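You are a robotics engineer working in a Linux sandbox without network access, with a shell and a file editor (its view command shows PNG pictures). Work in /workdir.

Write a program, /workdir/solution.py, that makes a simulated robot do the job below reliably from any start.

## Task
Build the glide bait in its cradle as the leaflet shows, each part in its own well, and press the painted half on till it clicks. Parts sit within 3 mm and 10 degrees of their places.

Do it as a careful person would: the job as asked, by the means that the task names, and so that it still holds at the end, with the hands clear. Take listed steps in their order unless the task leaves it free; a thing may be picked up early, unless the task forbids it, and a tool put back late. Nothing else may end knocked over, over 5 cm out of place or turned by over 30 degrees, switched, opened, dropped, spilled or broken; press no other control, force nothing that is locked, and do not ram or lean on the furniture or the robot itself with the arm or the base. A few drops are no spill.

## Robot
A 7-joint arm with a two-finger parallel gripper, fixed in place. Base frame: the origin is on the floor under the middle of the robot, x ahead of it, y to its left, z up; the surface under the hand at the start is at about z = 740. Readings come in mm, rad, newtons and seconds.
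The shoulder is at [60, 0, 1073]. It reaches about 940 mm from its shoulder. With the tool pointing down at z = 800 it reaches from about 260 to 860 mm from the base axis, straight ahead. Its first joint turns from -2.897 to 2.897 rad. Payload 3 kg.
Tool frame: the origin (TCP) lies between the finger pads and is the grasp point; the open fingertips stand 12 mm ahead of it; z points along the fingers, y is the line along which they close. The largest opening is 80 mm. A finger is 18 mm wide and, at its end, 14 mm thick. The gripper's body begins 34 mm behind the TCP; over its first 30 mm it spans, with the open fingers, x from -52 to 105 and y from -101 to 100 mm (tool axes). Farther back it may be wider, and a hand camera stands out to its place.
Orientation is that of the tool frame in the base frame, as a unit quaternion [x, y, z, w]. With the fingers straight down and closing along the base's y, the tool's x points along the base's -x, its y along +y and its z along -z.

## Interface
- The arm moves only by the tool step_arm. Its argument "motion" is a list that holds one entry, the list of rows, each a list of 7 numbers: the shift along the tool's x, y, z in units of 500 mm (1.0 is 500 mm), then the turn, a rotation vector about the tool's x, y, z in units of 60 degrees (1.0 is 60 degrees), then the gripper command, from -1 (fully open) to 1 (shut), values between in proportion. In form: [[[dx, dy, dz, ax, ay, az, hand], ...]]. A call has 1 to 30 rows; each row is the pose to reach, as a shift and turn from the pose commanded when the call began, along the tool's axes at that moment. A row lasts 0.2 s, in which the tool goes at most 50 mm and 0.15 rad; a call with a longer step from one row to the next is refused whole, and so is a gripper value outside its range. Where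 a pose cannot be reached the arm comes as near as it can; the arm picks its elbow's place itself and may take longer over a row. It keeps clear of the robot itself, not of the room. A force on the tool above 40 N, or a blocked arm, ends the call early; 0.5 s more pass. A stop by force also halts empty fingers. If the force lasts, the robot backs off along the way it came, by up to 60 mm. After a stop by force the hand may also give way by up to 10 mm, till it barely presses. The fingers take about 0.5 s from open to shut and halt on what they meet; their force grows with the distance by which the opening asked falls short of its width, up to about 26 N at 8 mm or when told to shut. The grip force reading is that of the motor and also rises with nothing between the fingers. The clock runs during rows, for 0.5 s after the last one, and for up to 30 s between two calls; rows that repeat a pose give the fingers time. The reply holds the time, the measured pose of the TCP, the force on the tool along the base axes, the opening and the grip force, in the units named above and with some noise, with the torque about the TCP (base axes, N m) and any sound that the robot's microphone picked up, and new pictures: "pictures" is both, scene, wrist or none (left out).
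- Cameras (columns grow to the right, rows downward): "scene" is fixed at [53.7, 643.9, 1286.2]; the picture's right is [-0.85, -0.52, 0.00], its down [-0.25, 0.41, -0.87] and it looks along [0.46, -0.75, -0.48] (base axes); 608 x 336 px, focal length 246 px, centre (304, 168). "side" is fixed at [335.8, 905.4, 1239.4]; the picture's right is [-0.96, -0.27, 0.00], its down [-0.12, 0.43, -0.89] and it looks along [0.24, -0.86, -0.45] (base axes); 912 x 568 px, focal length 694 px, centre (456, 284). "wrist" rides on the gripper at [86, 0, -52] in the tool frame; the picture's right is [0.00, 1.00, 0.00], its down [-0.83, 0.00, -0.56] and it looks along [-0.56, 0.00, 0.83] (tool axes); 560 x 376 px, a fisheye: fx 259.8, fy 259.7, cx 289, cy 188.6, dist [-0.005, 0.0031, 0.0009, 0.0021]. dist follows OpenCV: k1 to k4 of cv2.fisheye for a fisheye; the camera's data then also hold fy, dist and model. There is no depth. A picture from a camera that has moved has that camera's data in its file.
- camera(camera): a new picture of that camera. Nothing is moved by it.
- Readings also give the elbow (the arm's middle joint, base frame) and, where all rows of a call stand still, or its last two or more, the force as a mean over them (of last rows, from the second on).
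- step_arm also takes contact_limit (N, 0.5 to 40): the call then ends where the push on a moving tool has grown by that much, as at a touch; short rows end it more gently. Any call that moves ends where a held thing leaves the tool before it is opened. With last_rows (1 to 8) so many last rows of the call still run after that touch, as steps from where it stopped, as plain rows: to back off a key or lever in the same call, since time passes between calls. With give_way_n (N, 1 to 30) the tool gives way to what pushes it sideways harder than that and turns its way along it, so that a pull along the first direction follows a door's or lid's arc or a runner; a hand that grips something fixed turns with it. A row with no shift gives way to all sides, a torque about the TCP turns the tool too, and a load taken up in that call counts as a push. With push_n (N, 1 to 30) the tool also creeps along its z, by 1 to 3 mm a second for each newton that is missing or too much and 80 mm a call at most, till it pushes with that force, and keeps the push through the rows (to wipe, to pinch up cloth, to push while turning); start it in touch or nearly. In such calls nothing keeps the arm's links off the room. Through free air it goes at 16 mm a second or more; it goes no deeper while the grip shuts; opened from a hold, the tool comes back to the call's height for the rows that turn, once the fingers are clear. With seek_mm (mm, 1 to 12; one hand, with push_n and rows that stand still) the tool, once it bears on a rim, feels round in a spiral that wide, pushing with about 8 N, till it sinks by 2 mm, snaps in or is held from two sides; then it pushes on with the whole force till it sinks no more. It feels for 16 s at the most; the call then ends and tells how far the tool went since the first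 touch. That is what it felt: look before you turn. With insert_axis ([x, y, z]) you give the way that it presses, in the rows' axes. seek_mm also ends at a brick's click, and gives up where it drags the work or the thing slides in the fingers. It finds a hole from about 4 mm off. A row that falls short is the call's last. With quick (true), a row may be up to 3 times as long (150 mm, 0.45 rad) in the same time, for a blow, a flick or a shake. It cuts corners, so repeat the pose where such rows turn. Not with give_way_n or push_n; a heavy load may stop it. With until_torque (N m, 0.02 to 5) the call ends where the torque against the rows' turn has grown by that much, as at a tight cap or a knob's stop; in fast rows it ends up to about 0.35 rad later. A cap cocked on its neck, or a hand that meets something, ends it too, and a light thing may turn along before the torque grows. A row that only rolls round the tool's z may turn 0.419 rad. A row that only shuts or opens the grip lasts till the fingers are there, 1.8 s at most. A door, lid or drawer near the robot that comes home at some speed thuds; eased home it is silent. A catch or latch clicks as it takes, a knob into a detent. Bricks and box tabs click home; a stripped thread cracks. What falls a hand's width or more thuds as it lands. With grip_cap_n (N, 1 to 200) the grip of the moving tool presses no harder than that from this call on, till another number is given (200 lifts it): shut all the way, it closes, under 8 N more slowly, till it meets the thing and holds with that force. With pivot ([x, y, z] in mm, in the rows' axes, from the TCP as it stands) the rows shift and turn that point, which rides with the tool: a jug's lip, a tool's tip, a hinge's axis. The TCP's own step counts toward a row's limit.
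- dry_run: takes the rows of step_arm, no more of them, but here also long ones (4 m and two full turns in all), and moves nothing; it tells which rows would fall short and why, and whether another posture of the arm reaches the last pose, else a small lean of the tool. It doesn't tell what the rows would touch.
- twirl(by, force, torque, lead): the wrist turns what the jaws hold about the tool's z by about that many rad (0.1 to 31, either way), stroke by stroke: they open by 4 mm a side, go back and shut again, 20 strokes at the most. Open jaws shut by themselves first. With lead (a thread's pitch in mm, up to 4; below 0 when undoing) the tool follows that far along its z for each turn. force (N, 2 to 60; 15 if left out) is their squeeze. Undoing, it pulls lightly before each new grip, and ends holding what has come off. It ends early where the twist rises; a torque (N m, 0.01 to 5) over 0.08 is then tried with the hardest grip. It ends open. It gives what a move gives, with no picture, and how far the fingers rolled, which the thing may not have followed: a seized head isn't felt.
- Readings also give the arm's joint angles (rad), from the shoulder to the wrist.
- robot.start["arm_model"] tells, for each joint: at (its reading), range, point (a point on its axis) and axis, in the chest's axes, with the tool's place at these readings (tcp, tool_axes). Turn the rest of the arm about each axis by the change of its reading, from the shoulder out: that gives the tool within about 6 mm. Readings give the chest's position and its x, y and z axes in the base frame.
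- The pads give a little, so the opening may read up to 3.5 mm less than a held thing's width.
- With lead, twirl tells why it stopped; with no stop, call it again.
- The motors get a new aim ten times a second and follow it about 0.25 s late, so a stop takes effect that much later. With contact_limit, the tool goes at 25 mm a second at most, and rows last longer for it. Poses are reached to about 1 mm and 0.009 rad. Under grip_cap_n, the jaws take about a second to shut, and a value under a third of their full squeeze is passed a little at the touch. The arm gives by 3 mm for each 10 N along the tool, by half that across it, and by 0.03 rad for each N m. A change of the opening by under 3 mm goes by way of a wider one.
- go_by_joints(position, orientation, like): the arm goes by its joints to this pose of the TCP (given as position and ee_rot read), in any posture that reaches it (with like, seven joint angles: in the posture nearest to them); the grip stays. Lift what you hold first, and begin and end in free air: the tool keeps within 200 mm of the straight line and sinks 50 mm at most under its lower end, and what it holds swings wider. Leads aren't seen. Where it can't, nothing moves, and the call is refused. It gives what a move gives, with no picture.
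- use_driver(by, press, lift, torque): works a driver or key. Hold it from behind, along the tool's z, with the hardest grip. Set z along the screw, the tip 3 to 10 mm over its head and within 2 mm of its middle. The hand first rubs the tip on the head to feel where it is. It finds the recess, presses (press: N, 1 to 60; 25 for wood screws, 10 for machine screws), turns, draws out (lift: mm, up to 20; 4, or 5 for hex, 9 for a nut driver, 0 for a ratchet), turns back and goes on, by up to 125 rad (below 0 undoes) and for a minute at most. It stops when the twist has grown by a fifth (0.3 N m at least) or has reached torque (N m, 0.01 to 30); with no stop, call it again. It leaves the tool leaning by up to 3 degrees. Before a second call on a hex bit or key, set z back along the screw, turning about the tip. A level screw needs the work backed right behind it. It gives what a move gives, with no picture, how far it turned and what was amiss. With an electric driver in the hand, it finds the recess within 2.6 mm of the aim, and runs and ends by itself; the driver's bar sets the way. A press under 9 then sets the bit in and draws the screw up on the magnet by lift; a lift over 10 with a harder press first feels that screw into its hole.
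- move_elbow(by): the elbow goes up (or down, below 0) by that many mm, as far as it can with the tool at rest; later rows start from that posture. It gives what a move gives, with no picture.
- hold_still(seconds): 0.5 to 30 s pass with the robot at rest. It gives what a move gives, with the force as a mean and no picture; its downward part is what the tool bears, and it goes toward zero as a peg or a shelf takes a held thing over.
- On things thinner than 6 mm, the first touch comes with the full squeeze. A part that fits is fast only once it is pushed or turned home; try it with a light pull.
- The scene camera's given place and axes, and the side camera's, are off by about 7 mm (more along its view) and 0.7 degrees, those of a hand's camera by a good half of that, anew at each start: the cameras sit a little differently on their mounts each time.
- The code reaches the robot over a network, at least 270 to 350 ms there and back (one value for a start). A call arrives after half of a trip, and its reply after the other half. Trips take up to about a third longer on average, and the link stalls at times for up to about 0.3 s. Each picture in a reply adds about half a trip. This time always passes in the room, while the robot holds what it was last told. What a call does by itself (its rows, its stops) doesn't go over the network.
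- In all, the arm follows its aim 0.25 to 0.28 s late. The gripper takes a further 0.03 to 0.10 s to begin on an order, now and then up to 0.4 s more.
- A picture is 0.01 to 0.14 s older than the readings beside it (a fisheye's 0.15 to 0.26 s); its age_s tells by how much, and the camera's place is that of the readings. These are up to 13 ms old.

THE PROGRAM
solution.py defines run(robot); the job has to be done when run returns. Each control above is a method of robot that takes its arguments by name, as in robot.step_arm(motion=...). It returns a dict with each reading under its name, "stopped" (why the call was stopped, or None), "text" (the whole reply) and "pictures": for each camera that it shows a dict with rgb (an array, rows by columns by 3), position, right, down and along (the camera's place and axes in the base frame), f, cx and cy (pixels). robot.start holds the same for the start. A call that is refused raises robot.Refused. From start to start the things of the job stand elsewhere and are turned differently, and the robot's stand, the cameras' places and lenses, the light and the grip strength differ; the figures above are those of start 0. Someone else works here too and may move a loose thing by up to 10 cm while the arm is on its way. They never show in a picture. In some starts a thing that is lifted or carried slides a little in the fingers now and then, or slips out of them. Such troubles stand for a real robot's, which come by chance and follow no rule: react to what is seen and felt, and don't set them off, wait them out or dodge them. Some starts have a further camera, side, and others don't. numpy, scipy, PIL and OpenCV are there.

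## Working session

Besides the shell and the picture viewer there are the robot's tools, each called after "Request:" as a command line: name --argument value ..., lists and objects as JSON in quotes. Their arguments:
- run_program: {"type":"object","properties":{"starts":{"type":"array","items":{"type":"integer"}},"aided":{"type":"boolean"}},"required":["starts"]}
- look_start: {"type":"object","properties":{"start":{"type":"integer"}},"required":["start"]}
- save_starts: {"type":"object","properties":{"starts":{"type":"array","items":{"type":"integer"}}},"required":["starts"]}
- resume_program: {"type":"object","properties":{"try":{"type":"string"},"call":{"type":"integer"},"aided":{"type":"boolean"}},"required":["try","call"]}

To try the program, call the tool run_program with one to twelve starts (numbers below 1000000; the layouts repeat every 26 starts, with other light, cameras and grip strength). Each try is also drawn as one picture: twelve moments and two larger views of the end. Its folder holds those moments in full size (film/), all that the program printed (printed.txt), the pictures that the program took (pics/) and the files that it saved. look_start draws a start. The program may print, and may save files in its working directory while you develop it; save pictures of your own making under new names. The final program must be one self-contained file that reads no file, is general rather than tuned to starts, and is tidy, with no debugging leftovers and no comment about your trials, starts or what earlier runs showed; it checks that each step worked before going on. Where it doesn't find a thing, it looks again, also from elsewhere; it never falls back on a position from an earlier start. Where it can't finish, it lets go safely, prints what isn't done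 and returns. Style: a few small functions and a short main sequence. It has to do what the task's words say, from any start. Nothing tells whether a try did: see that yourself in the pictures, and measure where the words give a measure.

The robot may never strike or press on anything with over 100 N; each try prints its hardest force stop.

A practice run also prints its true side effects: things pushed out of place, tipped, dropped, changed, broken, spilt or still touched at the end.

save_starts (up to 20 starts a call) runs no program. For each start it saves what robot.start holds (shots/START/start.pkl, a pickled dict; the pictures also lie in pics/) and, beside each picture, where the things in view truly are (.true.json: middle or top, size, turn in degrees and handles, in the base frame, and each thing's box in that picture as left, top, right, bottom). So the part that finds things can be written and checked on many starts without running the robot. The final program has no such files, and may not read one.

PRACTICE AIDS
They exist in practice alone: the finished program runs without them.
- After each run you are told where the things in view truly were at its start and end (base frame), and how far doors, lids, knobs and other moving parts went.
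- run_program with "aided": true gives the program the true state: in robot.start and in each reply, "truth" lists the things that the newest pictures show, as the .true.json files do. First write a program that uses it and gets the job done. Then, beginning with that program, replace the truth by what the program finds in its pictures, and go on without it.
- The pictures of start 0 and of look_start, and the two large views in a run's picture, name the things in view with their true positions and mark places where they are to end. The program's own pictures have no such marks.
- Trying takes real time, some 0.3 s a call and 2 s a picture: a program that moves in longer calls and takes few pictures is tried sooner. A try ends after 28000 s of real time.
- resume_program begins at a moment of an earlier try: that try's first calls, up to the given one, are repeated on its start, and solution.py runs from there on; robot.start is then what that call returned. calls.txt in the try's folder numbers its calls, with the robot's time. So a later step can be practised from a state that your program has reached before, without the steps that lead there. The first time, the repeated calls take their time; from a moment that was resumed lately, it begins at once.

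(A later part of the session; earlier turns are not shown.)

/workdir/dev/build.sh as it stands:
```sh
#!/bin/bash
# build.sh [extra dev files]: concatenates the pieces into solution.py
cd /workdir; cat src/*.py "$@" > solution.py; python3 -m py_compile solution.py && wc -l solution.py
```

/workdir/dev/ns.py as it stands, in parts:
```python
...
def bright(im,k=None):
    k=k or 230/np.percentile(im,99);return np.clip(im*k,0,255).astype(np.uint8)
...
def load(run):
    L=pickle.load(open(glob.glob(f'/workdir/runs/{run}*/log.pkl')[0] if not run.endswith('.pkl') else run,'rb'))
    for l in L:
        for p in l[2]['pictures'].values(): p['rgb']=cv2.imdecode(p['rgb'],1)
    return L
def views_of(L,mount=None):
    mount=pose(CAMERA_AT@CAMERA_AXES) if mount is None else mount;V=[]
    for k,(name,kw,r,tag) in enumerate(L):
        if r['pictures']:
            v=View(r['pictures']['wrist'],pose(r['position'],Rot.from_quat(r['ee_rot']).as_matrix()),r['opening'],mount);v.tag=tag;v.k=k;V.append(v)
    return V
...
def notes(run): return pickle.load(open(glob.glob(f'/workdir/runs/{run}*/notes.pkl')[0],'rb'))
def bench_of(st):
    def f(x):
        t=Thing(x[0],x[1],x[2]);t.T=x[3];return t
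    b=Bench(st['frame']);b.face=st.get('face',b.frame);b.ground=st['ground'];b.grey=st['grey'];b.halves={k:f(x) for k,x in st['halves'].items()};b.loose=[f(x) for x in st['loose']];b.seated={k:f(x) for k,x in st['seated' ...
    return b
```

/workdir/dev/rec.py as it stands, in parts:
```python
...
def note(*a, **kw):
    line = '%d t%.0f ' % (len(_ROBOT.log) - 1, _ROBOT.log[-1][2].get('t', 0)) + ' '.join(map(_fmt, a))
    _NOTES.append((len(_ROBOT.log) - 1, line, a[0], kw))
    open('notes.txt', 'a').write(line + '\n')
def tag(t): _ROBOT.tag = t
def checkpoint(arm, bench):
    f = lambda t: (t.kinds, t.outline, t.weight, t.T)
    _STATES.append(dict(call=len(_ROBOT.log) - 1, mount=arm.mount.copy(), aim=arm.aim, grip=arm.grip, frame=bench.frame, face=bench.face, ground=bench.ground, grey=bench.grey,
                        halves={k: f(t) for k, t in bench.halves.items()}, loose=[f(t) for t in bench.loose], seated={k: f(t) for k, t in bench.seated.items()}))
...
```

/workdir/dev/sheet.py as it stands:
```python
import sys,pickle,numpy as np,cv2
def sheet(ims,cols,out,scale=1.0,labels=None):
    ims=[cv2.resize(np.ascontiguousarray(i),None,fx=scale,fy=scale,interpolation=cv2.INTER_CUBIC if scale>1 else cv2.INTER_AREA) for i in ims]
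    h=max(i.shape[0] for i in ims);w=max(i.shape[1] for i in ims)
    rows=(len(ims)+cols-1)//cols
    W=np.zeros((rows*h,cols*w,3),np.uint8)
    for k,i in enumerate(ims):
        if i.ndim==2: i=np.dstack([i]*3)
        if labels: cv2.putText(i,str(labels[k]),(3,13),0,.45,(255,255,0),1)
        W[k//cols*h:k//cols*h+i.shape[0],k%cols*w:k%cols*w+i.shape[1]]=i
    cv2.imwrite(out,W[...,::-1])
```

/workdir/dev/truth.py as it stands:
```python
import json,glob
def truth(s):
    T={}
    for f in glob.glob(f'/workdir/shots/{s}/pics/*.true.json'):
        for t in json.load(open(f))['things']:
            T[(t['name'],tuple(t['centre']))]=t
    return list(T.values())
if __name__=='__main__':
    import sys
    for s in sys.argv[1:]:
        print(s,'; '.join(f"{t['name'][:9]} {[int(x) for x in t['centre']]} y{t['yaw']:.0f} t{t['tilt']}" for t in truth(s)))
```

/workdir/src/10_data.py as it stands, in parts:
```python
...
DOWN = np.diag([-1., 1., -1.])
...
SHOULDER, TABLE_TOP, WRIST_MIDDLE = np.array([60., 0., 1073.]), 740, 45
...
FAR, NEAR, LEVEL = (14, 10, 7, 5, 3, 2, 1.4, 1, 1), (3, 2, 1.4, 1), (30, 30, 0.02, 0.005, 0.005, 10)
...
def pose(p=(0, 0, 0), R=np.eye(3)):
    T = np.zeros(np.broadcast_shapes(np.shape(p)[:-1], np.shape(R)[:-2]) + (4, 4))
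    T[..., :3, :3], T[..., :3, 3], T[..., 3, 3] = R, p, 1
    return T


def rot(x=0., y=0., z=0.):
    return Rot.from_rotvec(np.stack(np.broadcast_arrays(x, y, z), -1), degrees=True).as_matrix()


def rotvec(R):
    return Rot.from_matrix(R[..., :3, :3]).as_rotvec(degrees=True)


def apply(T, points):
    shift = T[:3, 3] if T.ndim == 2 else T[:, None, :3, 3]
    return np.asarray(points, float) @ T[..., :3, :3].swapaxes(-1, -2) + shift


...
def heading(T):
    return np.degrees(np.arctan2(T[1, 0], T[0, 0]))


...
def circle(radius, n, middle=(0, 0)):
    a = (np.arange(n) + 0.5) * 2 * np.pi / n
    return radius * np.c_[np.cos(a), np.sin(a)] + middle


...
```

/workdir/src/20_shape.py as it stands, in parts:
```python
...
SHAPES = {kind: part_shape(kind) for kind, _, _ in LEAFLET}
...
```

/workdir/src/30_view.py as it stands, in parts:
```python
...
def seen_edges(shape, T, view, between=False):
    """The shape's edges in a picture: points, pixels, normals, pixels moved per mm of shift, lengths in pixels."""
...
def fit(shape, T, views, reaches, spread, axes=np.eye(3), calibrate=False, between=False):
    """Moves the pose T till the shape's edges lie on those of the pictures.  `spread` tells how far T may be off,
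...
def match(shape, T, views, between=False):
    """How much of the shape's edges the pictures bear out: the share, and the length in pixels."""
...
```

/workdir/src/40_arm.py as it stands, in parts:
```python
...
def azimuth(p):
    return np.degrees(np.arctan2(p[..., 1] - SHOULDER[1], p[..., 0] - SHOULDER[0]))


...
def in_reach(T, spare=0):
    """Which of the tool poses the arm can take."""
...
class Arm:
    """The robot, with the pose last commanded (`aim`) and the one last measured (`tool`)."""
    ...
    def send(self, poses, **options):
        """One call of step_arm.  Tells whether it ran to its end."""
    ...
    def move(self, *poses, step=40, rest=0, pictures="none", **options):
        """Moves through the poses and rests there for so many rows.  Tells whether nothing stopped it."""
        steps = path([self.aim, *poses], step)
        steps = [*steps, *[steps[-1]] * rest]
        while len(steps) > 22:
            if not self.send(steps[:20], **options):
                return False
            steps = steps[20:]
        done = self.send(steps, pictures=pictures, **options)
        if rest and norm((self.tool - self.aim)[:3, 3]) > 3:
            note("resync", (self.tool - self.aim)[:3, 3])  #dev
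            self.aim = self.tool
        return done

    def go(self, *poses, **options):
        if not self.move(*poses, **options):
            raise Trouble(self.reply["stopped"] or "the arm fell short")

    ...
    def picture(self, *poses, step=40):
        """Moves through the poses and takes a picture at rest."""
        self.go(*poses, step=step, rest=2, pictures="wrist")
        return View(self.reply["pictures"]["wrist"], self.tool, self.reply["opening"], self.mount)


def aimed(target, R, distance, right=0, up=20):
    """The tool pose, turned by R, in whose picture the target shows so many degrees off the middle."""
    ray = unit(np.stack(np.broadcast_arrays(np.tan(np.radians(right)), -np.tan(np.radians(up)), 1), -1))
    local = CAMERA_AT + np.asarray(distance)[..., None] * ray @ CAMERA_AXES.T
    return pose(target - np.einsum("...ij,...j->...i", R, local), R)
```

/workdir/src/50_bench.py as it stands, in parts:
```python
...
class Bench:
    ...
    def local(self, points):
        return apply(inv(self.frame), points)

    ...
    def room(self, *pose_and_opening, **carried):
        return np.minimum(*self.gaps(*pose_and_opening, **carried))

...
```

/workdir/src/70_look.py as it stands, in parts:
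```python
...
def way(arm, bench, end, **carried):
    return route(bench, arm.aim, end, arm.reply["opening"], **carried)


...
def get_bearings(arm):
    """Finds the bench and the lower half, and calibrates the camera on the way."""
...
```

View /workdir/start0/pics/000_side.png

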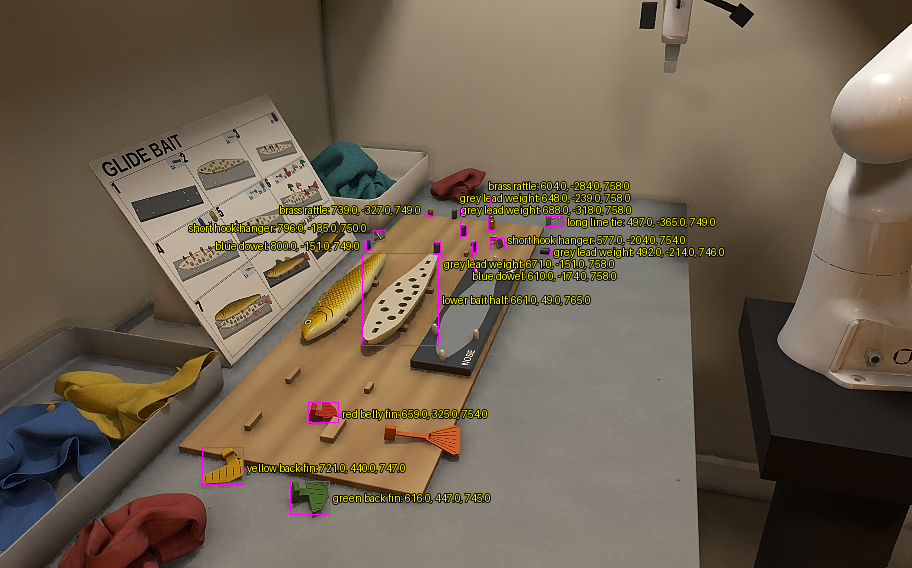

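```bash
cd /workdir && cut -c1-220 runs/016_start15/notes.txt
```

```text
1 t3 spot cradle [559.2 203.2 763. ] -90.00 0.55
2 t10 spot lower half [667.1 203.3 773. ] -90.00 0.70
10 t40 located lower half [  3.6 102.9  -6. ] [ 0.    0.06 -0.01] (0.99 0.24)
10 t40 mount [-0.7 -3.2  0.8] [ 0.01 -0.11 -0.24]
14 t59 located cradle [ 4.1  0.2 -1.1] [-1.   0.   0.1] (0.97 0.51)
16 t64 half hover (0.95 1237.39)
17 t67 approach False [-0.28 -0.33 -0.32] (0.10 0.40 -1.00)
18 t69 closed 56.40 58 (-0.10 0.40 -0.30)
20 t73 in hand [ 0.02  0.1  -0.36] [-0.35  0.04 -0.08] 0.56 0.95 0.97 56.40
22 t78 lowered [-0.06  0.18  0.79] (0.10 -0.90 0.30) True
27 t92 located lower half [-0.1  0.2  1.2] [0.14 0.09 0.02] (0.99 0.27)
28 t99 spot painted half [764.8 198.8 763. ] -90.00 0.63
31 t113 located painted half [  0.2 194.7 -22.4] [-0.   -0.   -0.04] (0.85 0.45 0.77 0.62 0.84 0.61 0.87 0.54 0.44 0.45 0.47 0.34)
51 t167 stock ((red -180 216 1.00) (tai -373 28 1.00) (yel -211 27 1.00) (gre -223 -36 1.00) (wei 290 -42 0.43) (wei 210 20 0.49) (rat 312 48 0.66) (wei -600 49 0.17) (rat 349 55 0.63) (wei 430 61 0.45) (wei 508 65 0.43)
53 t185 see (weight hanger tie dowel) 0.51 dowel [177.4 101.9 -20.5] up [-0. -0.  1.] 0.90 [-0.3  0.5]
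53 t185 plan (dowel -98 -1) insert 0.42 8 16.00 lean 0.00 0.00 grip [ 0.   0.  14.4]
55 t200 hover [-0.04  0.02 -0.09] (0.83 137.14)
56 t203 approach False [ 0.97 -0.17 -0.59] (0.00 -0.50 -0.60)
57 t204 closed 6.70 8 (-0.20 0.60 0.40)
59 t210 in hand [-2.8 -0.1  2.6] [0.1 1.9 0. ] 4.14 0.69 0.79 6.70
59 t210 face [-0.1  -0.53 -0.01] -0.11 (0.98 1419.79)
61 t214 lowered [0.64 0.35 0.82] (0.50 -0.90 4.60) False
63 t217 face [-0.17 -0.02 -0.01] -0.13 (0.99 1369.06)
63 t217 seat dowel [0.04 0.25 0.74] [-0.67 -0.17 -0.02] (0.64 138.95)
65 t223 see (weight hanger tie dowel) 0.49 dowel [208.9  17.9 -20.8] up [-0.01 -0.01  1.  ] 0.84 [-0.1  0.5]
65 t223 plan (dowel 80 -4) insert 0.40 8 16.00 lean 0.00 0.00 grip [ 0.   0.  14.4]
67 t237 hover [-0.02 -0.04 -0.08] (0.82 138.60)
68 t239 approach False [ 0.67  0.44 -0.31] (1.00 -0.10 -0.60)
69 t240 closed 6.60 8 (0.60 0.10 1.00)
71 t245 in hand [-3.9  0.1  3.1] [-0.1  2.9 -0. ] 5.38 0.80 0.83 6.60
71 t245 face [ 0.06 -0.13 -0.01] -0.14 (0.87 555.25)
73 t249 lowered [0.36 0.49 0.43] (-1.10 0.60 3.60) False
75 t253 face [-0.64 -0.22 -0.01] -0.18 (0.90 525.96)
75 t253 seat dowel [ 0.   -0.02  0.46] [-0.31  0.    0.  ] (0.66 138.79)
77 t262 see (tail fin) 1.00 tail fin [-344.5   -0.1  -19.6] up [-0.25 -0.01  0.97] 0.91 [ 0.7 -1. ]
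77 t262 plan (tail fin 108.40 -5) insert 1.36 6 14.00 lean 8.31 6.00 grip [-1.5  0.  14.3]
79 t277 hover [ 0.12  0.01 -0.06] (0.92 604.13)
80 t280 approach False [-0.74  0.43  0.74] (-0.50 -0.40 0.60)
81 t281 closed 5.00 6 (0.50 0.50 0.60)
84 t290 in hand [-0.1  0.1  1.4] [-0.   1.9  0.3] 1.63 0.79 0.88 5.00
84 t290 face [ 0.42 -0.49 -0.01] -0.25 (0.59 275.47)
86 t294 lowered [0.5 0.9 1. ] (-0.70 0.80 3.60) False
88 t298 face [ 0.94 -0.27 -0.01] -0.31 (0.93 218.28)
88 t298 seat tail fin [0.  0.  7.3] [-0.3 -1.4 -0.3] (0.22 633.70)
90 t303 resync [-0.1  1.6  2.7]
90 t303 face [ 0.25 -0.81 -0.01] -0.31 (0.99 799.52)
90 t303 seat tail fin [0.8 0.2 3.1] [ 3.   7.3 -0. ] (0.30 1213.41)
92 t308 see (tail fin) 3 tail fin [180.8  -8.2  -8.2] up [-0.08  0.05 -1.  ] 0.31 [ 0.1 -0.2]
93 t342 resync [-1.2 -3.1 -1.7]
96 t349 resync [ 0.9  2.6 -1.7]
99 t356 resync [-2.6 -1.3 -1. ]
102 t363 resync [ 2.2 -1.2  3.7]
104 t368 resync [-1.3  0.3 -3.1]
108 t377 resync [-0.9 -2.   2.9]
112 t387 stock ((red -181 215 1.00) (tai 179 -14 1.00) (yel -212 27 1.00) (gre -223 -35 1.00) (wei 291 -41 0.46) (rat 312 48 0.66) (rat 349 55 0.66) (wei 431 60 0.47) (wei 508 63 0.39) (rat 384 68 0.69) (wei 277 84 0.68)
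114 t404 see (tail fin) 1.00 tail fin [124.6 -20.5 -15. ] up [-0.2  -0.17 -0.97] 0.68 [ 0.7 -0.7]
114 t404 plan (tail fin 108.40 -5) park 6.18 12 24.00 lean 2.39 11.64 grip [  0.    7.  -15.2]
116 t415 hover [-0.05  0.56 -0.49] (0.56 513.95)
117 t418 approach True [ 1.8 -1.  16.8] (-0.10 -0.80 -0.50)
117 t418 TROUBLE tail fin the fingers met something on their way
121 t426 see (tail fin) 1.00 tail fin [117.3 -23.1  -5.2] up [-0.2  -0.02 -0.98] 0.89 [ 0.7 -1. ]
123 t446 see (tail fin) 1.00 tail fin [116.8 -23.1  -5.8] up [-0.22  0.01  0.98] 0.89 [ 0.8 -1. ]
123 t446 plan (tail fin 108.40 -5) insert 3.46 12 20.00 lean 12.84 0.00 grip [-0.  -6.  16.4]
125 t464 hover [ 0.06 -0.02 -0.36] (0.87 492.03)
126 t467 approach False [ 0.2 -0.8 -1. ] (0.20 0.30 0.30)
127 t468 closed 10.90 12 (0.30 -0.20 -0.50)
129 t472 in hand [ 0.6  -0.01 -0.49] [ 0.52 -0.14 -0.05] 1.34 0.78 0.90 10.90
129 t472 face [-0.65 -0.2  -0.01] -0.24 (0.95 825.26)
131 t476 lowered [0.2 0.7 7.4] (0.20 -0.60 -1.00) True
132 t478 in hand [ 0.3  -0.01 -0.3 ] [ 0.58 -0.22  0.05] 1.22 0.77 0.89 10.90
132 t478 face [-0.84 -0.35 -0.  ] -0.11 (0.96 889.44)
134 t482 lowered [0.48 0.65 0.26] (0.00 -0.10 2.20) False
136 t486 face [-3.8  0.6  0. ] -0.73 (0.86 975.43)
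136 t486 seat tail fin [0.29 0.06 0.69] [-0.1  5.7  0.2] (0.75 497.83)
140 t499 face [-2.9 -0.4  0. ] 0.21 (0.93 4629.25)
140 t499 seat weight [ 0.1  0.1 -5.8] [-1.4 -1.   0. ] (0.61 464.55)
140 t499 seat weight [-0.4  0.1  8.8] [ 1.1 -0.6  0. ] (0.35 539.83)
140 t499 seat weight [-0.3  0.2  8.5] [-0.1 -1.   0. ] (0.33 537.65)
140 t499 seat weight [-0.1 -0.1  7.9] [1.1 0.8 0. ] (0.28 534.63)
140 t499 seat rattle [ 0.   0.1 -6.1] [-1.1 -1.   0. ] (0.55 507.29)
140 t499 seat rattle [-0.1  0.1  6.4] [ 0.24 -0.21  0.01] (0.27 538.08)
140 t499 seat rattle [-0.2  0.1  7.5] [-0.45 -0.72  0.02] (0.30 543.22)
140 t499 seat dowel [0.3 0.2 3. ] [-1.7 -0.2  0. ] (0.80 305.86)
140 t499 seat dowel [-0.13  0.08  0.45] [ 0.25  0.71 -0.  ] (0.70 327.12)
140 t499 seat hanger [-0.3 -0.1 -4. ] [-3.5 -1.2 -0.8] (0.31 815.77)
140 t499 seat hanger [-0.2 -0.2 -6.5] [-2.   0.  -0.4] (0.35 839.54)
140 t499 seat tie [-0.2 -0.6 -1.5] [-4.   0.1  2.7] (0.40 620.59)
140 t499 seat green fin [ 0.61 -0.64  0.12] [-6.2  2.9 -2.4] (0.28 1006.05)
140 t499 seat yellow fin [ 0.9 -1.6 -1.1] [-5.3  5.7 -5.1] (0.28 1063.67)
140 t499 seat red fin [0.1 0.7 1.5] [-3.3  0.3  1.2] (0.23 954.92)
140 t499 seat tail fin [-0.7  0.  -1.8] [-1.6  2.5 -0. ] (0.87 885.56)
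143 t518 located painted half [  0.3 194.4 -22.4] [-0.   -0.   -0.23] (0.83 0.51 0.74 0.61 0.84 0.63 0.87 0.52 0.43 0.56 0.46 0.40)
143 t518 pull [-27.7 -23.3 -18.9 -14.5 -10.1  -5.7  -1.3   3.1   7.5  11.9  16.3  20.7]
146 t533 lowered [ 0.1  1.5 -0.8] (-0.40 0.50 -0.30) False
151 t545 located painted half [  0.  182.  -22.4] [-0.   -0.    0.04] (0.74 0.50 0.63 0.47 0.79 0.59 0.82 0.52 0.53 0.50 0.43 0.45)
151 t545 pull [-1.3  3.1  7.5 11.9 16.3 20.7 25.1 26.9 26.9 26.9 26.9 26.9]
153 t554 half hover (0.50 529.80)
153 t554 TROUBLE painted half it is not where it was
158 t569 located painted half [ -1.9 182.5 -22.4] [-0.   -0.   -0.31] (0.73 0.50 0.59 0.46 0.75 0.58 0.78 0.54 0.51 0.46 0.44 0.52)
158 t569 pull [-1.3  3.1  7.5 11.9 16.3 20.7 25.1 26.9 26.9 26.9 26.9 26.9]
160 t577 half hover (0.21 524.25)
160 t577 TROUBLE painted half it is not where it was
165 t592 located painted half [ -0.3 182.4 -22.4] [-0.   -0.    0.07] (0.78 0.50 0.63 0.46 0.78 0.59 0.82 0.52 0.53 0.46 0.45 0.48)
165 t592 pull [-1.3  3.1  7.5 11.9 16.3 20.7 25.1 26.9 26.9 26.9 26.9 26.9]
167 t600 half hover (0.05 526.46)
167 t600 TROUBLE painted half it is not where it was
172 t615 located painted half [ -1.4 182.5 -22.4] [-0.   -0.   -0.08] (0.74 0.49 0.60 0.46 0.78 0.58 0.80 0.54 0.51 0.49 0.42 0.51)
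172 t615 pull [-1.3  3.1  7.5 11.9 16.3 20.7 25.1 26.9 26.9 26.9 26.9 26.9]
174 t624 half hover (0.86 524.26)
175 t627 approach False [ 0.32  0.21 -0.29] (0.10 0.40 0.20)
176 t629 closed 56.40 58 (0.90 0.10 0.10)
178 t634 in hand [ 0.53  0.13 -0.59] [0.  1.3 0.4] 4.08 0.73 0.75 56.40
180 t638 lowered [-0.2  1.4 -0. ] (0.00 0.10 -0.90) False
187 t656 lowered [ 0.4 -0.   4. ] (0.40 0.00 -0.20) True
188 t660 pressed (-15 -1 16) 15.89 (-10.00 -5.50 31.90) (chest position: [-0.9, -0.2, 1072.9] chest axes: [[1.0, 0.0, 0.0008], [0.0, 1.0, 0.0003], [-0.0008, -0.0003, 1.0]]) (joints allow a turn about the tool's z of ches
189 t662 resync [ -1.2  -0.  -16.9]
192 t667 lowered [ 1.3 -0.6  2. ] (-0.50 -0.20 0.10) True
193 t671 pressed (-85 -3 16) 15.68 (-11.50 -7.00 30.70) (chest position: [-0.9, -0.5, 1073.1] chest axes: [[1.0, 0.0, 0.0008], [0.0, 1.0, 0.0004], [-0.0008, -0.0004, 1.0]]) (joints allow a turn about the tool's z of ches
194 t672 resync [  1.1  -0.6 -13.7]
197 t678 lowered [0.3 0.6 1.9] (-0.80 0.20 -0.30) True
198 t682 pressed (60 -4 16) 15.69 (-8.40 -3.10 30.10) (chest position: [-0.7, -0.1, 1072.9] chest axes: [[1.0, 0.0, 0.0007], [0.0, 1.0, 0.0002], [-0.0007, -0.0002, 1.0]]) (joints allow a turn about the tool's z of chest 
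199 t683 resync [ -0.4  -0.1 -13.6]
202 t693 located painted half [-0.32  0.42  0.6 ] [ 0.    0.   -0.05] (0.91 0.47 0.50 0.52 0.54 0.53 0.65 0.54 1.01 0.59 0.75 0.50)
```

```bash
cd /workdir && cat > /tmp/a1.py <<'E'
exec(open('/workdir/dev/ns.py').read())
L=load('016_start15');N,S=notes('016_start15');V=views_of(L,S[0]['mount']);b=bench_of(S[-1])
by={v.k:v for v in V}
T=b.frame@pose((0,182.2,-22.4))
ims=[]
for k in (153,160,167,174):
    v=by[k];r=L[k][2]
    print(k,r['position'],{a:b_ for a,b_ in r['pictures']['wrist'].items() if a in('age_s','position')}, match(SHAPES['painted half'],T,[v]))
    T2=fit(SHAPES['painted half'],T,[v],FAR,LEVEL)
    print(b.local(T2[:3,3]),match(SHAPES['painted half'],T2,[v]))
    im=bright(v.rgb).copy()
    uv=seen_edges(SHAPES['painted half'],T,v)[1]
    for q in uv: cv2.circle(im,tuple((q*8).astype(int).tolist()),8,(0,255,0),-1,cv2.LINE_AA,3)
    ims.append(im)
    print(np.array(L[k][1]['motion'][0])[-6:,:6]*[500,500,500,60,60,60])
cv2.imwrite('/tmp/o.png',np.vstack([np.hstack(ims[:2]),np.hstack(ims[2:])])[...,::-1])
E
python3 /tmp/a1.py; python3 - <<'E'
import pickle
L=pickle.load(open('/workdir/runs/016_start15/log.pkl','rb'))
print(L[153][2]['text'])
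E
```

```text
153 [741.0, 216.5, 802.1] {'position': array([741.2, 128.9, 854.5]), 'age_s': 0.203} (np.float64(0.3582461068177015), np.float64(529.6856752180895))
[ -1.34 181.7  -22.4 ] (np.float64(0.8285607687472225), np.float64(518.8144081821371))
[[ 47.62  43.08  37.47  -1.9  -13.91  15.5 ]
 [ 63.5   57.43  49.96  -3.38 -18.46  20.58]
 [ 79.37  71.79  62.45  -5.29 -22.93  25.6 ]
 [ 95.24  86.15  74.94  -7.61 -27.3   30.53]
 [ 95.24  86.15  74.94  -7.61 -27.3   30.53]
 [ 95.24  86.15  74.94  -7.61 -27.3   30.53]]
160 [742.9, 217.3, 800.6] {'position': array([742.6, 129.7, 853.2]), 'age_s': 0.186} (np.float64(0.1452768165875676), np.float64(523.4805245707107))
[ -0.53 181.45 -22.4 ] (np.float64(0.8137968708794053), np.float64(530.6762924837188))
[[ 46.82  42.98  37.04  -1.92 -13.91  15.67]
 [ 62.42  57.3   49.39  -3.42 -18.46  20.8 ]
 [ 78.03  71.63  61.74  -5.34 -22.92  25.87]
 [ 93.63  85.95  74.08  -7.69 -27.29  30.85]
 [ 93.63  85.95  74.08  -7.69 -27.29  30.85]
 [ 93.63  85.95  74.08  -7.69 -27.29  30.85]]
167 [740.6, 216.7, 802.7] {'position': array([741. , 129.5, 855.4]), 'age_s': 0.19} (np.float64(0.11668237926969566), np.float64(527.4579451121032))
[ -0.27 181.38 -22.4 ] (np.float64(0.8342652058569359), np.float64(526.4163126260312))
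[[ 47.87  44.39  37.61  -1.91 -13.91  15.55]
 [ 63.83  59.19  50.14  -3.39 -18.46  20.65]
 [ 79.78  73.99  62.68  -5.3  -22.93  25.68]
 [ 95.74  88.79  75.21  -7.63 -27.3   30.62]
 [ 95.74  88.79  75.21  -7.63 -27.3   30.62]
 [ 95.74  88.79  75.21  -7.63 -27.3   30.62]]
174 [740.6, 216.9, 802.4] {'position': array([739.9, 129.7, 855.3]), 'age_s': 0.198} (np.float64(0.8515311719925971), np.float64(521.7876927976877))
[ -0.32 182.44 -22.4 ] (np.float64(0.8705946036062177), np.float64(528.2409701472619))
[[ 47.01  43.34  37.15  -1.91 -13.91  15.56]
 [ 62.68  57.79  49.53  -3.4  -18.46  20.66]
 [ 78.35  72.24  61.91  -5.31 -22.93  25.7 ]
 [ 94.03  86.68  74.29  -7.64 -27.3   30.64]
 [ 94.03  86.68  74.29  -7.64 -27.3   30.64]
 [ 94.03  86.68  74.29  -7.64 -27.3   30.64]]
t: 554.5
position: [741.0, 216.5, 802.1]
ee_rot: [0.709, -0.705, -0.003, -0.001]
ft_force: [0.0, -0.3, -0.6]
mean force: [-0.21, -0.05, -0.14]
wrist_torque: [-0.02, 0.0, -0.02]
opening: 73.6
gripper_force: 0.1
joint angles: [0.246, 0.862, 0.075, 1.478, -0.073, 0.805, -1.23]
elbow: [340.7, 77.5, 1216.4]
joints allow a turn about the tool's z of: [3.665, -2.793]
chest position: [-0.1, 0.1, 1072.9]
chest axes: [[1.0, -0.0001, 0.0], [0.0001, 1.0, 0.0], [0.0, 0.0, 1.0]]
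```

View /tmp/o.png

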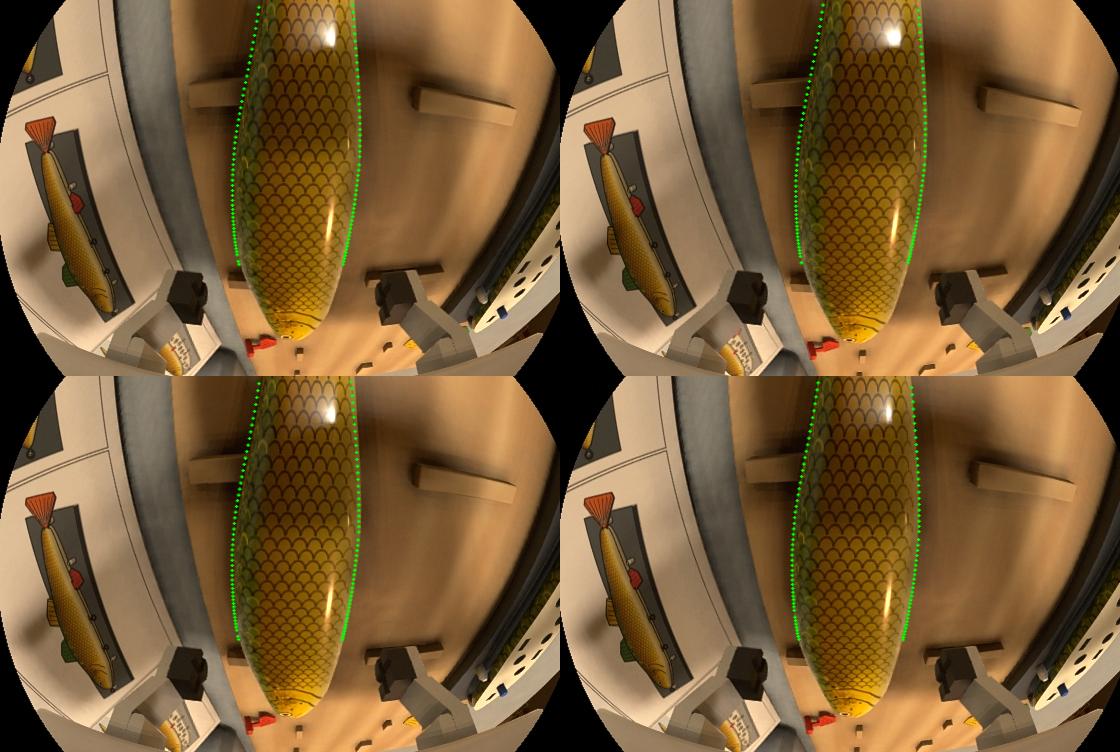

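```bash
cd /workdir && cat > /tmp/exp.py <<'E'


def run(robot):
    arm = Arm(robot)
    bench = get_bearings(arm)
    T = bench.halves["lower half"].T
    rng = np.random.default_rng(1)
    for k in range(18):
        R = rot(z=azimuth(T[:3, 3]) + WRIST_MIDDLE + rng.uniform(-80, 80)) @ rot(y=rng.uniform(-10, 20)) @ DOWN
        tool = aimed(apply(T, (rng.uniform(-60, 60), 0, 0)), R, 140, rng.uniform(-15, 15), 12)
        if not in_reach(tool, 10) or bench.room(tool[None], 80)[0] < 15:
            continue
        rest = (2, 4, 7)[k % 3]
        tag("rest%d" % rest)
        arm.go(*way(arm, bench, tool), rest=rest, pictures="wrist")
        note("off", rest, (arm.tool - tool)[:3, 3], rotvec(inv(tool) @ arm.tool))
        tag("again")
        arm.send([arm.aim] * 6, pictures="wrist")
        note("off2", rest, (arm.tool - tool)[:3, 3], rotvec(inv(tool) @ arm.tool))
    checkpoint(arm, bench)
E
sed -i 's/if rest and norm((self.tool - self.aim)\[:3, 3\]) > 3:/if rest and norm((self.tool - self.aim)[:3, 3]) > 8:/' src/40_arm.py; dev/build.sh /tmp/exp.py dev/rec.py
```

```text
1569 solution.py
```

Request:
run_program --starts '[15]'

```text
start 15: the program ran to its end; ended at 172 s after 50 calls; force stops 0; side effects: none; picture: runs/017_start15/film.png
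truly, at the start (base frame, mm): lower bait half middle [661.0, 199.0, 765.0], turned -90.0 degrees; grey lead weight middle [623.0, -231.0, 749.0], turned -154.0 degrees; grey lead weight middle [642.0, -77.0, 758.0], turned -41.0 degrees; grey lead weight middle [727.0, -131.0, 758.0], turned 145.0 degrees; grey lead weight middle [786.0, -143.0, 758.0], turned 103.0 degrees; brass rattle middle [614.0, -149.0, 758.0], turned 144.0 degrees; brass rattle middle [607.0, -111.0, 758.0], turned 114.0 degrees; brass rattle middle [628.0, -185.0, 749.0], turned -7.0 degrees; blue dowel middle [662.0, 22.0, 758.0], turned -110.0 degrees; blue dowel middle [578.0, -10.0, 758.0], turned -39.0 degrees; short hook hanger middle [525.0, -92.0, 754.0], turned 65.0 degrees; short hook hanger middle [630.0, -304.0, 749.0], turned 157.0 degrees; long line tie middle [767.0, 2.0, 758.0], turned 73.0 degrees; green back fin middle [521.0, 425.0, 754.0], turned 163.0 degrees; yellow back fin middle [589.0, 412.0, 754.0], turned -83.0 degrees; red belly fin middle [768.0, 381.0, 754.0], turned -101.0 degrees
truly, at the end (base frame, mm): lower bait half middle [661.0, 199.0, 765.0], turned -90.0 degrees; grey lead weight middle [623.0, -231.0, 749.0], turned -154.0 degrees; grey lead weight middle [642.0, -77.0, 758.0], turned -41.0 degrees; grey lead weight middle [727.0, -131.0, 758.0], turned 145.0 degrees; grey lead weight middle [786.0, -143.0, 758.0], turned 103.0 degrees; brass rattle middle [614.0, -149.0, 758.0], turned 144.0 degrees; brass rattle middle [607.0, -111.0, 758.0], turned 114.0 degrees; blue dowel middle [662.0, 22.0, 758.0], turned -110.0 degrees; blue dowel middle [578.0, -10.0, 758.0], turned -39.0 degrees; short hook hanger middle [525.0, -92.0, 754.0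], turned 65.0 degrees; short hook hanger middle [630.0, -304.0, 749.0], turned 157.0 degrees; long line tie middle [767.0, 2.0, 758.0], turned 73.0 degrees; green back fin middle [521.0, 425.0, 754.0], turned 163.0 degrees; yellow back fin middle [589.0, 412.0, 754.0], turned -83.0 degrees; red belly fin middle [768.0, 381.0, 754.0], turned -101.0 degrees; orange tail fin middle [581.0, 570.0, 751.0], turned 50.0 degrees
calls 50 pictures 50 cpu 22 wall 170 sim 172.0
```

```bash
cd /workdir && cat > /tmp/a2.py <<'E'
exec(open('/workdir/dev/ns.py').read())
L=load('017_start15');N,S=notes('017_start15');V=views_of(L,S[0]['mount']);b=bench_of(S[-1])
T=b.halves['lower half'].T;sh=SHAPES['lower half']
off={n[0]:n[1] for n in N}
for v in V:
    if v.tag.startswith(('rest','again','cal')):
        T2=fit(sh,T,[v],(5,*NEAR),(3,3,.02,.005,.005,2))
        D=inv(T)@T2
        print(v.k,v.tag,D[:2,3],'%.2f'%heading(D),'%.2f'%match(sh,T2,[v])[0],v.picture['age_s'],off.get(v.k,'')[8:])
E
python3 /tmp/a2.py
```

```text
3 cal [ 0.03 -0.03] 0.11 0.99 0.207 
4 cal [-0.14 -0.11] 0.08 0.99 0.202 
5 cal [0.11 0.01] 0.03 0.98 0.208 
6 cal [-0.14 -0.5 ] 0.11 0.98 0.191 
7 cal [-0.07  0.36] 0.08 0.99 0.192 
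8 cal [-0.68  0.03] -0.13 0.99 0.203 
9 cal [ 0.34 -0.17] 0.06 0.99 0.2 
10 cal [0.22 0.14] 0.06 0.98 0.21 ount [-0.5 -3.2  1.2] [ 0.06 -0.13 -0.17]
15 rest2 [-0.31 -0.27] 0.17 0.99 0.19 ff 2 [-0.9 -0.4 -1.1] [ 0.08 -0.03 -0.11]
16 again [-0.22 -0.38] 0.10 0.99 0.186 ff2 2 [-0.9 -0.3 -1. ] [ 0.08 -0.03 -0.11]
17 rest4 [-0.12 -0.39] 0.15 0.97 0.182 ff 4 [ 0.25 -0.15 -0.22] [0.01 0.06 0.09]
18 again [-0.04 -0.38] 0.15 0.97 0.212 ff2 4 [ 0.25 -0.25 -0.32] [0.01 0.06 0.09]
19 rest7 [-0.5  -0.38] 0.13 0.99 0.181 ff 7 [-0.14 -0.16  0.07] [0.17 0.1  0.21]
20 again [-0.48 -0.39] 0.13 0.99 0.2 ff2 7 [-0.14 -0.16  0.07] [0.17 0.1  0.21]
21 rest2 [-0.24 -0.27] 0.18 0.99 0.192 ff 2 [-0.38  0.59 -0.31] [-0.05 -0.14 -0.05]
22 again [-0.33 -0.48] 0.14 0.99 0.188 ff2 2 [-0.38  0.59 -0.21] [-0.12 -0.28 -0.06]
23 rest4 [-0.22 -0.2 ] 0.14 0.98 0.2 ff 4 [-0.81  0.18  0.34] [0.02 0.2  0.08]
24 again [-0.14 -0.19] 0.14 0.98 0.196 ff2 4 [-0.81  0.08  0.34] [0.02 0.2  0.08]
25 rest7 [-0.05 -0.34] 0.02 0.99 0.209 ff 7 [ 0.3  -0.12 -0.6 ] [-0.13 -0.06  0.16]
26 again [-0.05 -0.34] 0.02 0.99 0.205 ff2 7 [ 0.3  -0.12 -0.6 ] [-0.13 -0.06  0.16]
27 rest2 [-0.23 -0.17] 0.12 0.98 0.209 ff 2 [-0.5   0.44  0.04] [ 0.02 -0.04  0.01]
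28 again [ 0.18 -0.31] 0.08 0.98 0.192 off2 2 [-0.6   0.04 -0.46] [ 0.02 -0.04  0.01]
29 rest4 [-0.24 -0.35] 0.14 0.98 0.189 off 4 [-0.3  0.8 -1.2] [-0.11  0.17 -0.17]
30 again [-0.24 -0.36] 0.15 0.98 0.185 off2 4 [-0.3  0.8 -1.2] [-0.11  0.17 -0.17]
31 rest7 [-0.15 -0.51] 0.09 0.99 0.192 off 7 [ 0.54 -0.11 -0.62] [-0.02 -0.13  0.03]
32 again [-0.13 -0.52] 0.09 0.99 0.208 off2 7 [ 0.54 -0.11 -0.62] [-0.02 -0.13  0.03]
33 rest2 [-0.37  0.09] 0.20 0.99 0.186 off 2 [-0.4   0.81 -0.3 ] [0.19 0.11 0.14]
34 again [-0.33  0.04] 0.13 0.99 0.212 off2 2 [-0.3   0.81 -0.3 ] [0.19 0.11 0.02]
35 rest4 [-0.05 -0.46] 0.11 0.99 0.209 off 4 [-0.16 -0.31 -0.15] [-0.19 -0.04  0.01]
36 again [-0.04 -0.44] 0.11 0.99 0.182 off2 4 [-0.16 -0.31 -0.15] [-0.19 -0.04  0.01]
37 rest7 [ 0.16 -0.42] 0.05 0.99 0.18 off 7 [-0.39  0.35  0.36] [0.11 0.01 0.1 ]
38 again [ 0.16 -0.42] 0.05 0.99 0.196 off2 7 [-0.39  0.35  0.36] [0.11 0.01 0.1 ]
39 rest2 [-0.35 -0.19] 0.19 0.99 0.189 off 2 [-0.02  0.36  0.41] [ 0.14  0.15 -0.03]
40 again [-0.4 -0.1] 0.14 0.99 0.195 off2 2 [-0.12  0.46  0.41] [ 0.14  0.15 -0.03]
41 rest4 [-0.33 -0.38] 0.14 0.99 0.186 off 4 [-0.5  0.7 -1.4] [-0.01  0.05  0.1 ]
42 again [-0.24 -0.26] 0.14 0.99 0.182 off2 4 [-0.5  0.7 -1.4] [-0.01  0.05  0.1 ]
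43 rest7 [ 0.14 -0.3 ] 0.08 0.99 0.182 off 7 [ 0.1  0.7 -1.1] [-0.2  -0.07 -0.05]
44 again [ 0.15 -0.29] 0.08 0.99 0.202 off2 7 [ 0.1  0.7 -1.1] [-0.2  -0.07 -0.05]
45 rest2 [-0.21 -0.29] 0.27 0.97 0.209 off 2 [-0.03  0.47 -0.86] [0.09 0.13 0.02]
46 again [-0.32 -0.24] 0.21 0.97 0.195 off2 2 [-0.03  0.57 -0.86] [ 0.06  0.24 -0.11]
47 rest4 [-0.   -0.54] 0.01 0.98 0.204 off 4 [-0.18  0.25  0.4 ] [ 0.03  0.05 -0.04]
48 again [ 0.09 -0.53] 0.01 0.98 0.2 off2 4 [-0.18  0.15  0.4 ] [ 0.03  0.05 -0.04]
49 rest7 [ 0.24 -0.45] 0.08 0.98 0.21 off 7 [-0.4 -0.1  1.1] [-0.03 -0.01 -0.09]
50 again [ 0.22 -0.44] 0.08 0.98 0.206 off2 7 [-0.4 -0.1  1.1] [-0.03 -0.01 -0.09]
```

```bash
cd /workdir && for r in 013_start3 013_start7 013_start9 013_start15 016_start0; do echo == $r; grep -n -A9 "plan (tail" runs/$r/notes.txt | cut -c1-170 | head -24; done; ls runs/016_start15 runs/016_start15/pics | head -20
```

```text
== 013_start3
== 013_start7
== 013_start9
246:513 t2937 plan (tail fin 108.40 -5) insert 6.10 12 26.00 lean 18.31 18.00 grip [ 0.   1.6 17.8]
247-515 t2951 hover [-0.04 -0.03  0.11] (0.90 515.66)
248-521 t2958 approach False [-0.13  0.62  0.08] (1.20 -0.80 -0.10)
249-522 t2960 closed 10.90 12 (0.00 -0.40 -1.00)
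250-525 t2969 carried 10.90
251-525 t2969 face [-0.   -0.94 -0.  ] -0.07 (0.91 439.85)
252-527 t2972 lowered [0.7 1.2 7.7] (0.20 -0.70 0.90) True
253-528 t2977 felt [-0.97  0.62 -0.25] stopped in row 3: it sank and bears again, or is held from two sides; the commanded pose is now the measured one
254-530 t2980 seat [0.1 0.1 4.2] [-1.3  2.  -1.1] (0.60 533.96)
255-533 t2990 located painted half [541.2 616.2 733.8] [ -1.5   3.1 -42.1] (0.54 0.45)
== 013_start15
181:397 t934 plan (tail fin 108.40 -5) insert 1.37 6 14.00 lean 8.07 6.00 grip [-1.5  0.  14.3]
182-400 t954 hover [0.03 0.06 0.03] (0.94 605.95)
183-406 t961 approach False [ 0.67  0.09 -0.03] (0.90 -0.70 0.30)
184-407 t962 closed 5.30 6 (0.40 -0.20 1.40)
185-410 t970 carried 5.30
186-410 t970 face [ 0.57 -0.22  0.  ] -0.12 (0.61 274.60)
187-413 t975 lowered [0.22 0.36 0.93] (-0.70 -1.70 2.70) False
188-415 t978 seat [ 0.5 -0.2  5.1] [-0.1  7.7  0.1] (0.86 632.54)
189-418 t988 located painted half [765.1 242.8 769.2] [ -0.5   1.8 -94.2] (0.46 0.43)
190-419 t993 spot painted half [764.6 201.6 763. ] -90.00 0.64
== 016_start0
48:83 t269 plan (tail fin 108.40 -5) insert 0.52 6 14.00 lean 7.48 0.00 grip [ 0.   0.  14.4]
49-85 t280 hover [-0.17  0.16 -0.03] (0.86 576.49)
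50-86 t282 approach False [2.4 0.3 0.9] (0.70 -0.30 -0.20)
51-87 t284 closed 4.90 6 (-0.50 0.20 0.90)
52-89 t290 in hand [-0.4 -0.  -1. ] [-0.09 -0.79  0.21] 1.24 0.82 0.85 4.80
53-89 t290 face [-0.07 -0.34  0.  ] 0.59 (0.65 264.39)
54-91 t295 lowered [-0.2  0.4  1.3] (-0.40 -0.20 2.50) False
55-93 t298 face [ 1.4 -0.6  0. ] 0.20 (0.89 221.68)
56-93 t298 seat tail fin [-1.   0.2  1.8] [-0.2  8.9  0. ] (0.81 618.44)
57-97 t314 face [-0.86 -0.6  -0.01] 0.16 (0.96 4602.11)
runs/016_start15:
calls.txt
film
film.png
log.pkl
notes.pkl
notes.txt
pics
printed.txt
solution.py

runs/016_start15/pics:
000_scene.json
000_scene.png
000_side.json
000_side.png
000_wrist.json
000_wrist.png
001_wrist.json
001_wrist.png
```

```bash
cd /workdir && cat > /tmp/a3.py <<'E'
exec(open('/workdir/dev/ns.py').read())
ims=[]
for run,ks in (('016_start15',(84,88,136)),('016_start0',(89,93,96))):
    L=load(run);row=[]
    for k in ks:
        while not L[k][2]['pictures']: k+=1
        im=bright(L[k][2]['pictures']['wrist']['rgb'])
        row.append(cv2.resize(im[100:376,130:450],None,fx=1.5,fy=1.5,interpolation=cv2.INTER_CUBIC))
    ims.append(np.hstack(row))
cv2.imwrite('/tmp/o.png',np.vstack(ims)[...,::-1])
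L=load('016_start15')
for k in range(84,89): print(k,{a:b for a,b in L[k][1].items() if a!='motion'},[L[k][2][x] for x in('t','position','ee_rot','ft_force','wrist_torque','opening')],L[k][2].get('heard'))
E
python3 /tmp/a3.py
```

```text
84 {'pictures': 'wrist'} [289.5, [553.8, 93.7, 811.6], [0.707, -0.705, 0.038, 0.039], [0.5, 0.4, 0.4], [-0.03, 0.0, -0.03], 5.0] None
85 {'pictures': 'none'} [292.1, [553.6, 92.7, 808.4], [0.707, -0.705, 0.038, 0.039], [0.0, -0.2, -0.1], [0.01, 0.02, 0.0], 5.0] None
86 {'pictures': 'none', 'contact_limit': 6} [294.1, [554.4, 92.3, 795.5], [0.707, -0.705, 0.038, 0.038], [-0.7, 0.8, 3.6], [-0.02, 0.0, -0.02], 5.0] None
87 {} [295.7, [554.2, 92.1, 793.9], [-0.704, 0.708, -0.038, -0.038], [0.4, -0.6, -0.2], [0.03, -0.03, -0.01], 10.0] None
88 {'pictures': 'wrist'} [297.6, [554.2, 93.7, 818.4], [-0.704, 0.708, -0.038, -0.038], [-0.8, 0.0, -0.5], [-0.02, 0.0, -0.01], 10.0] None
```

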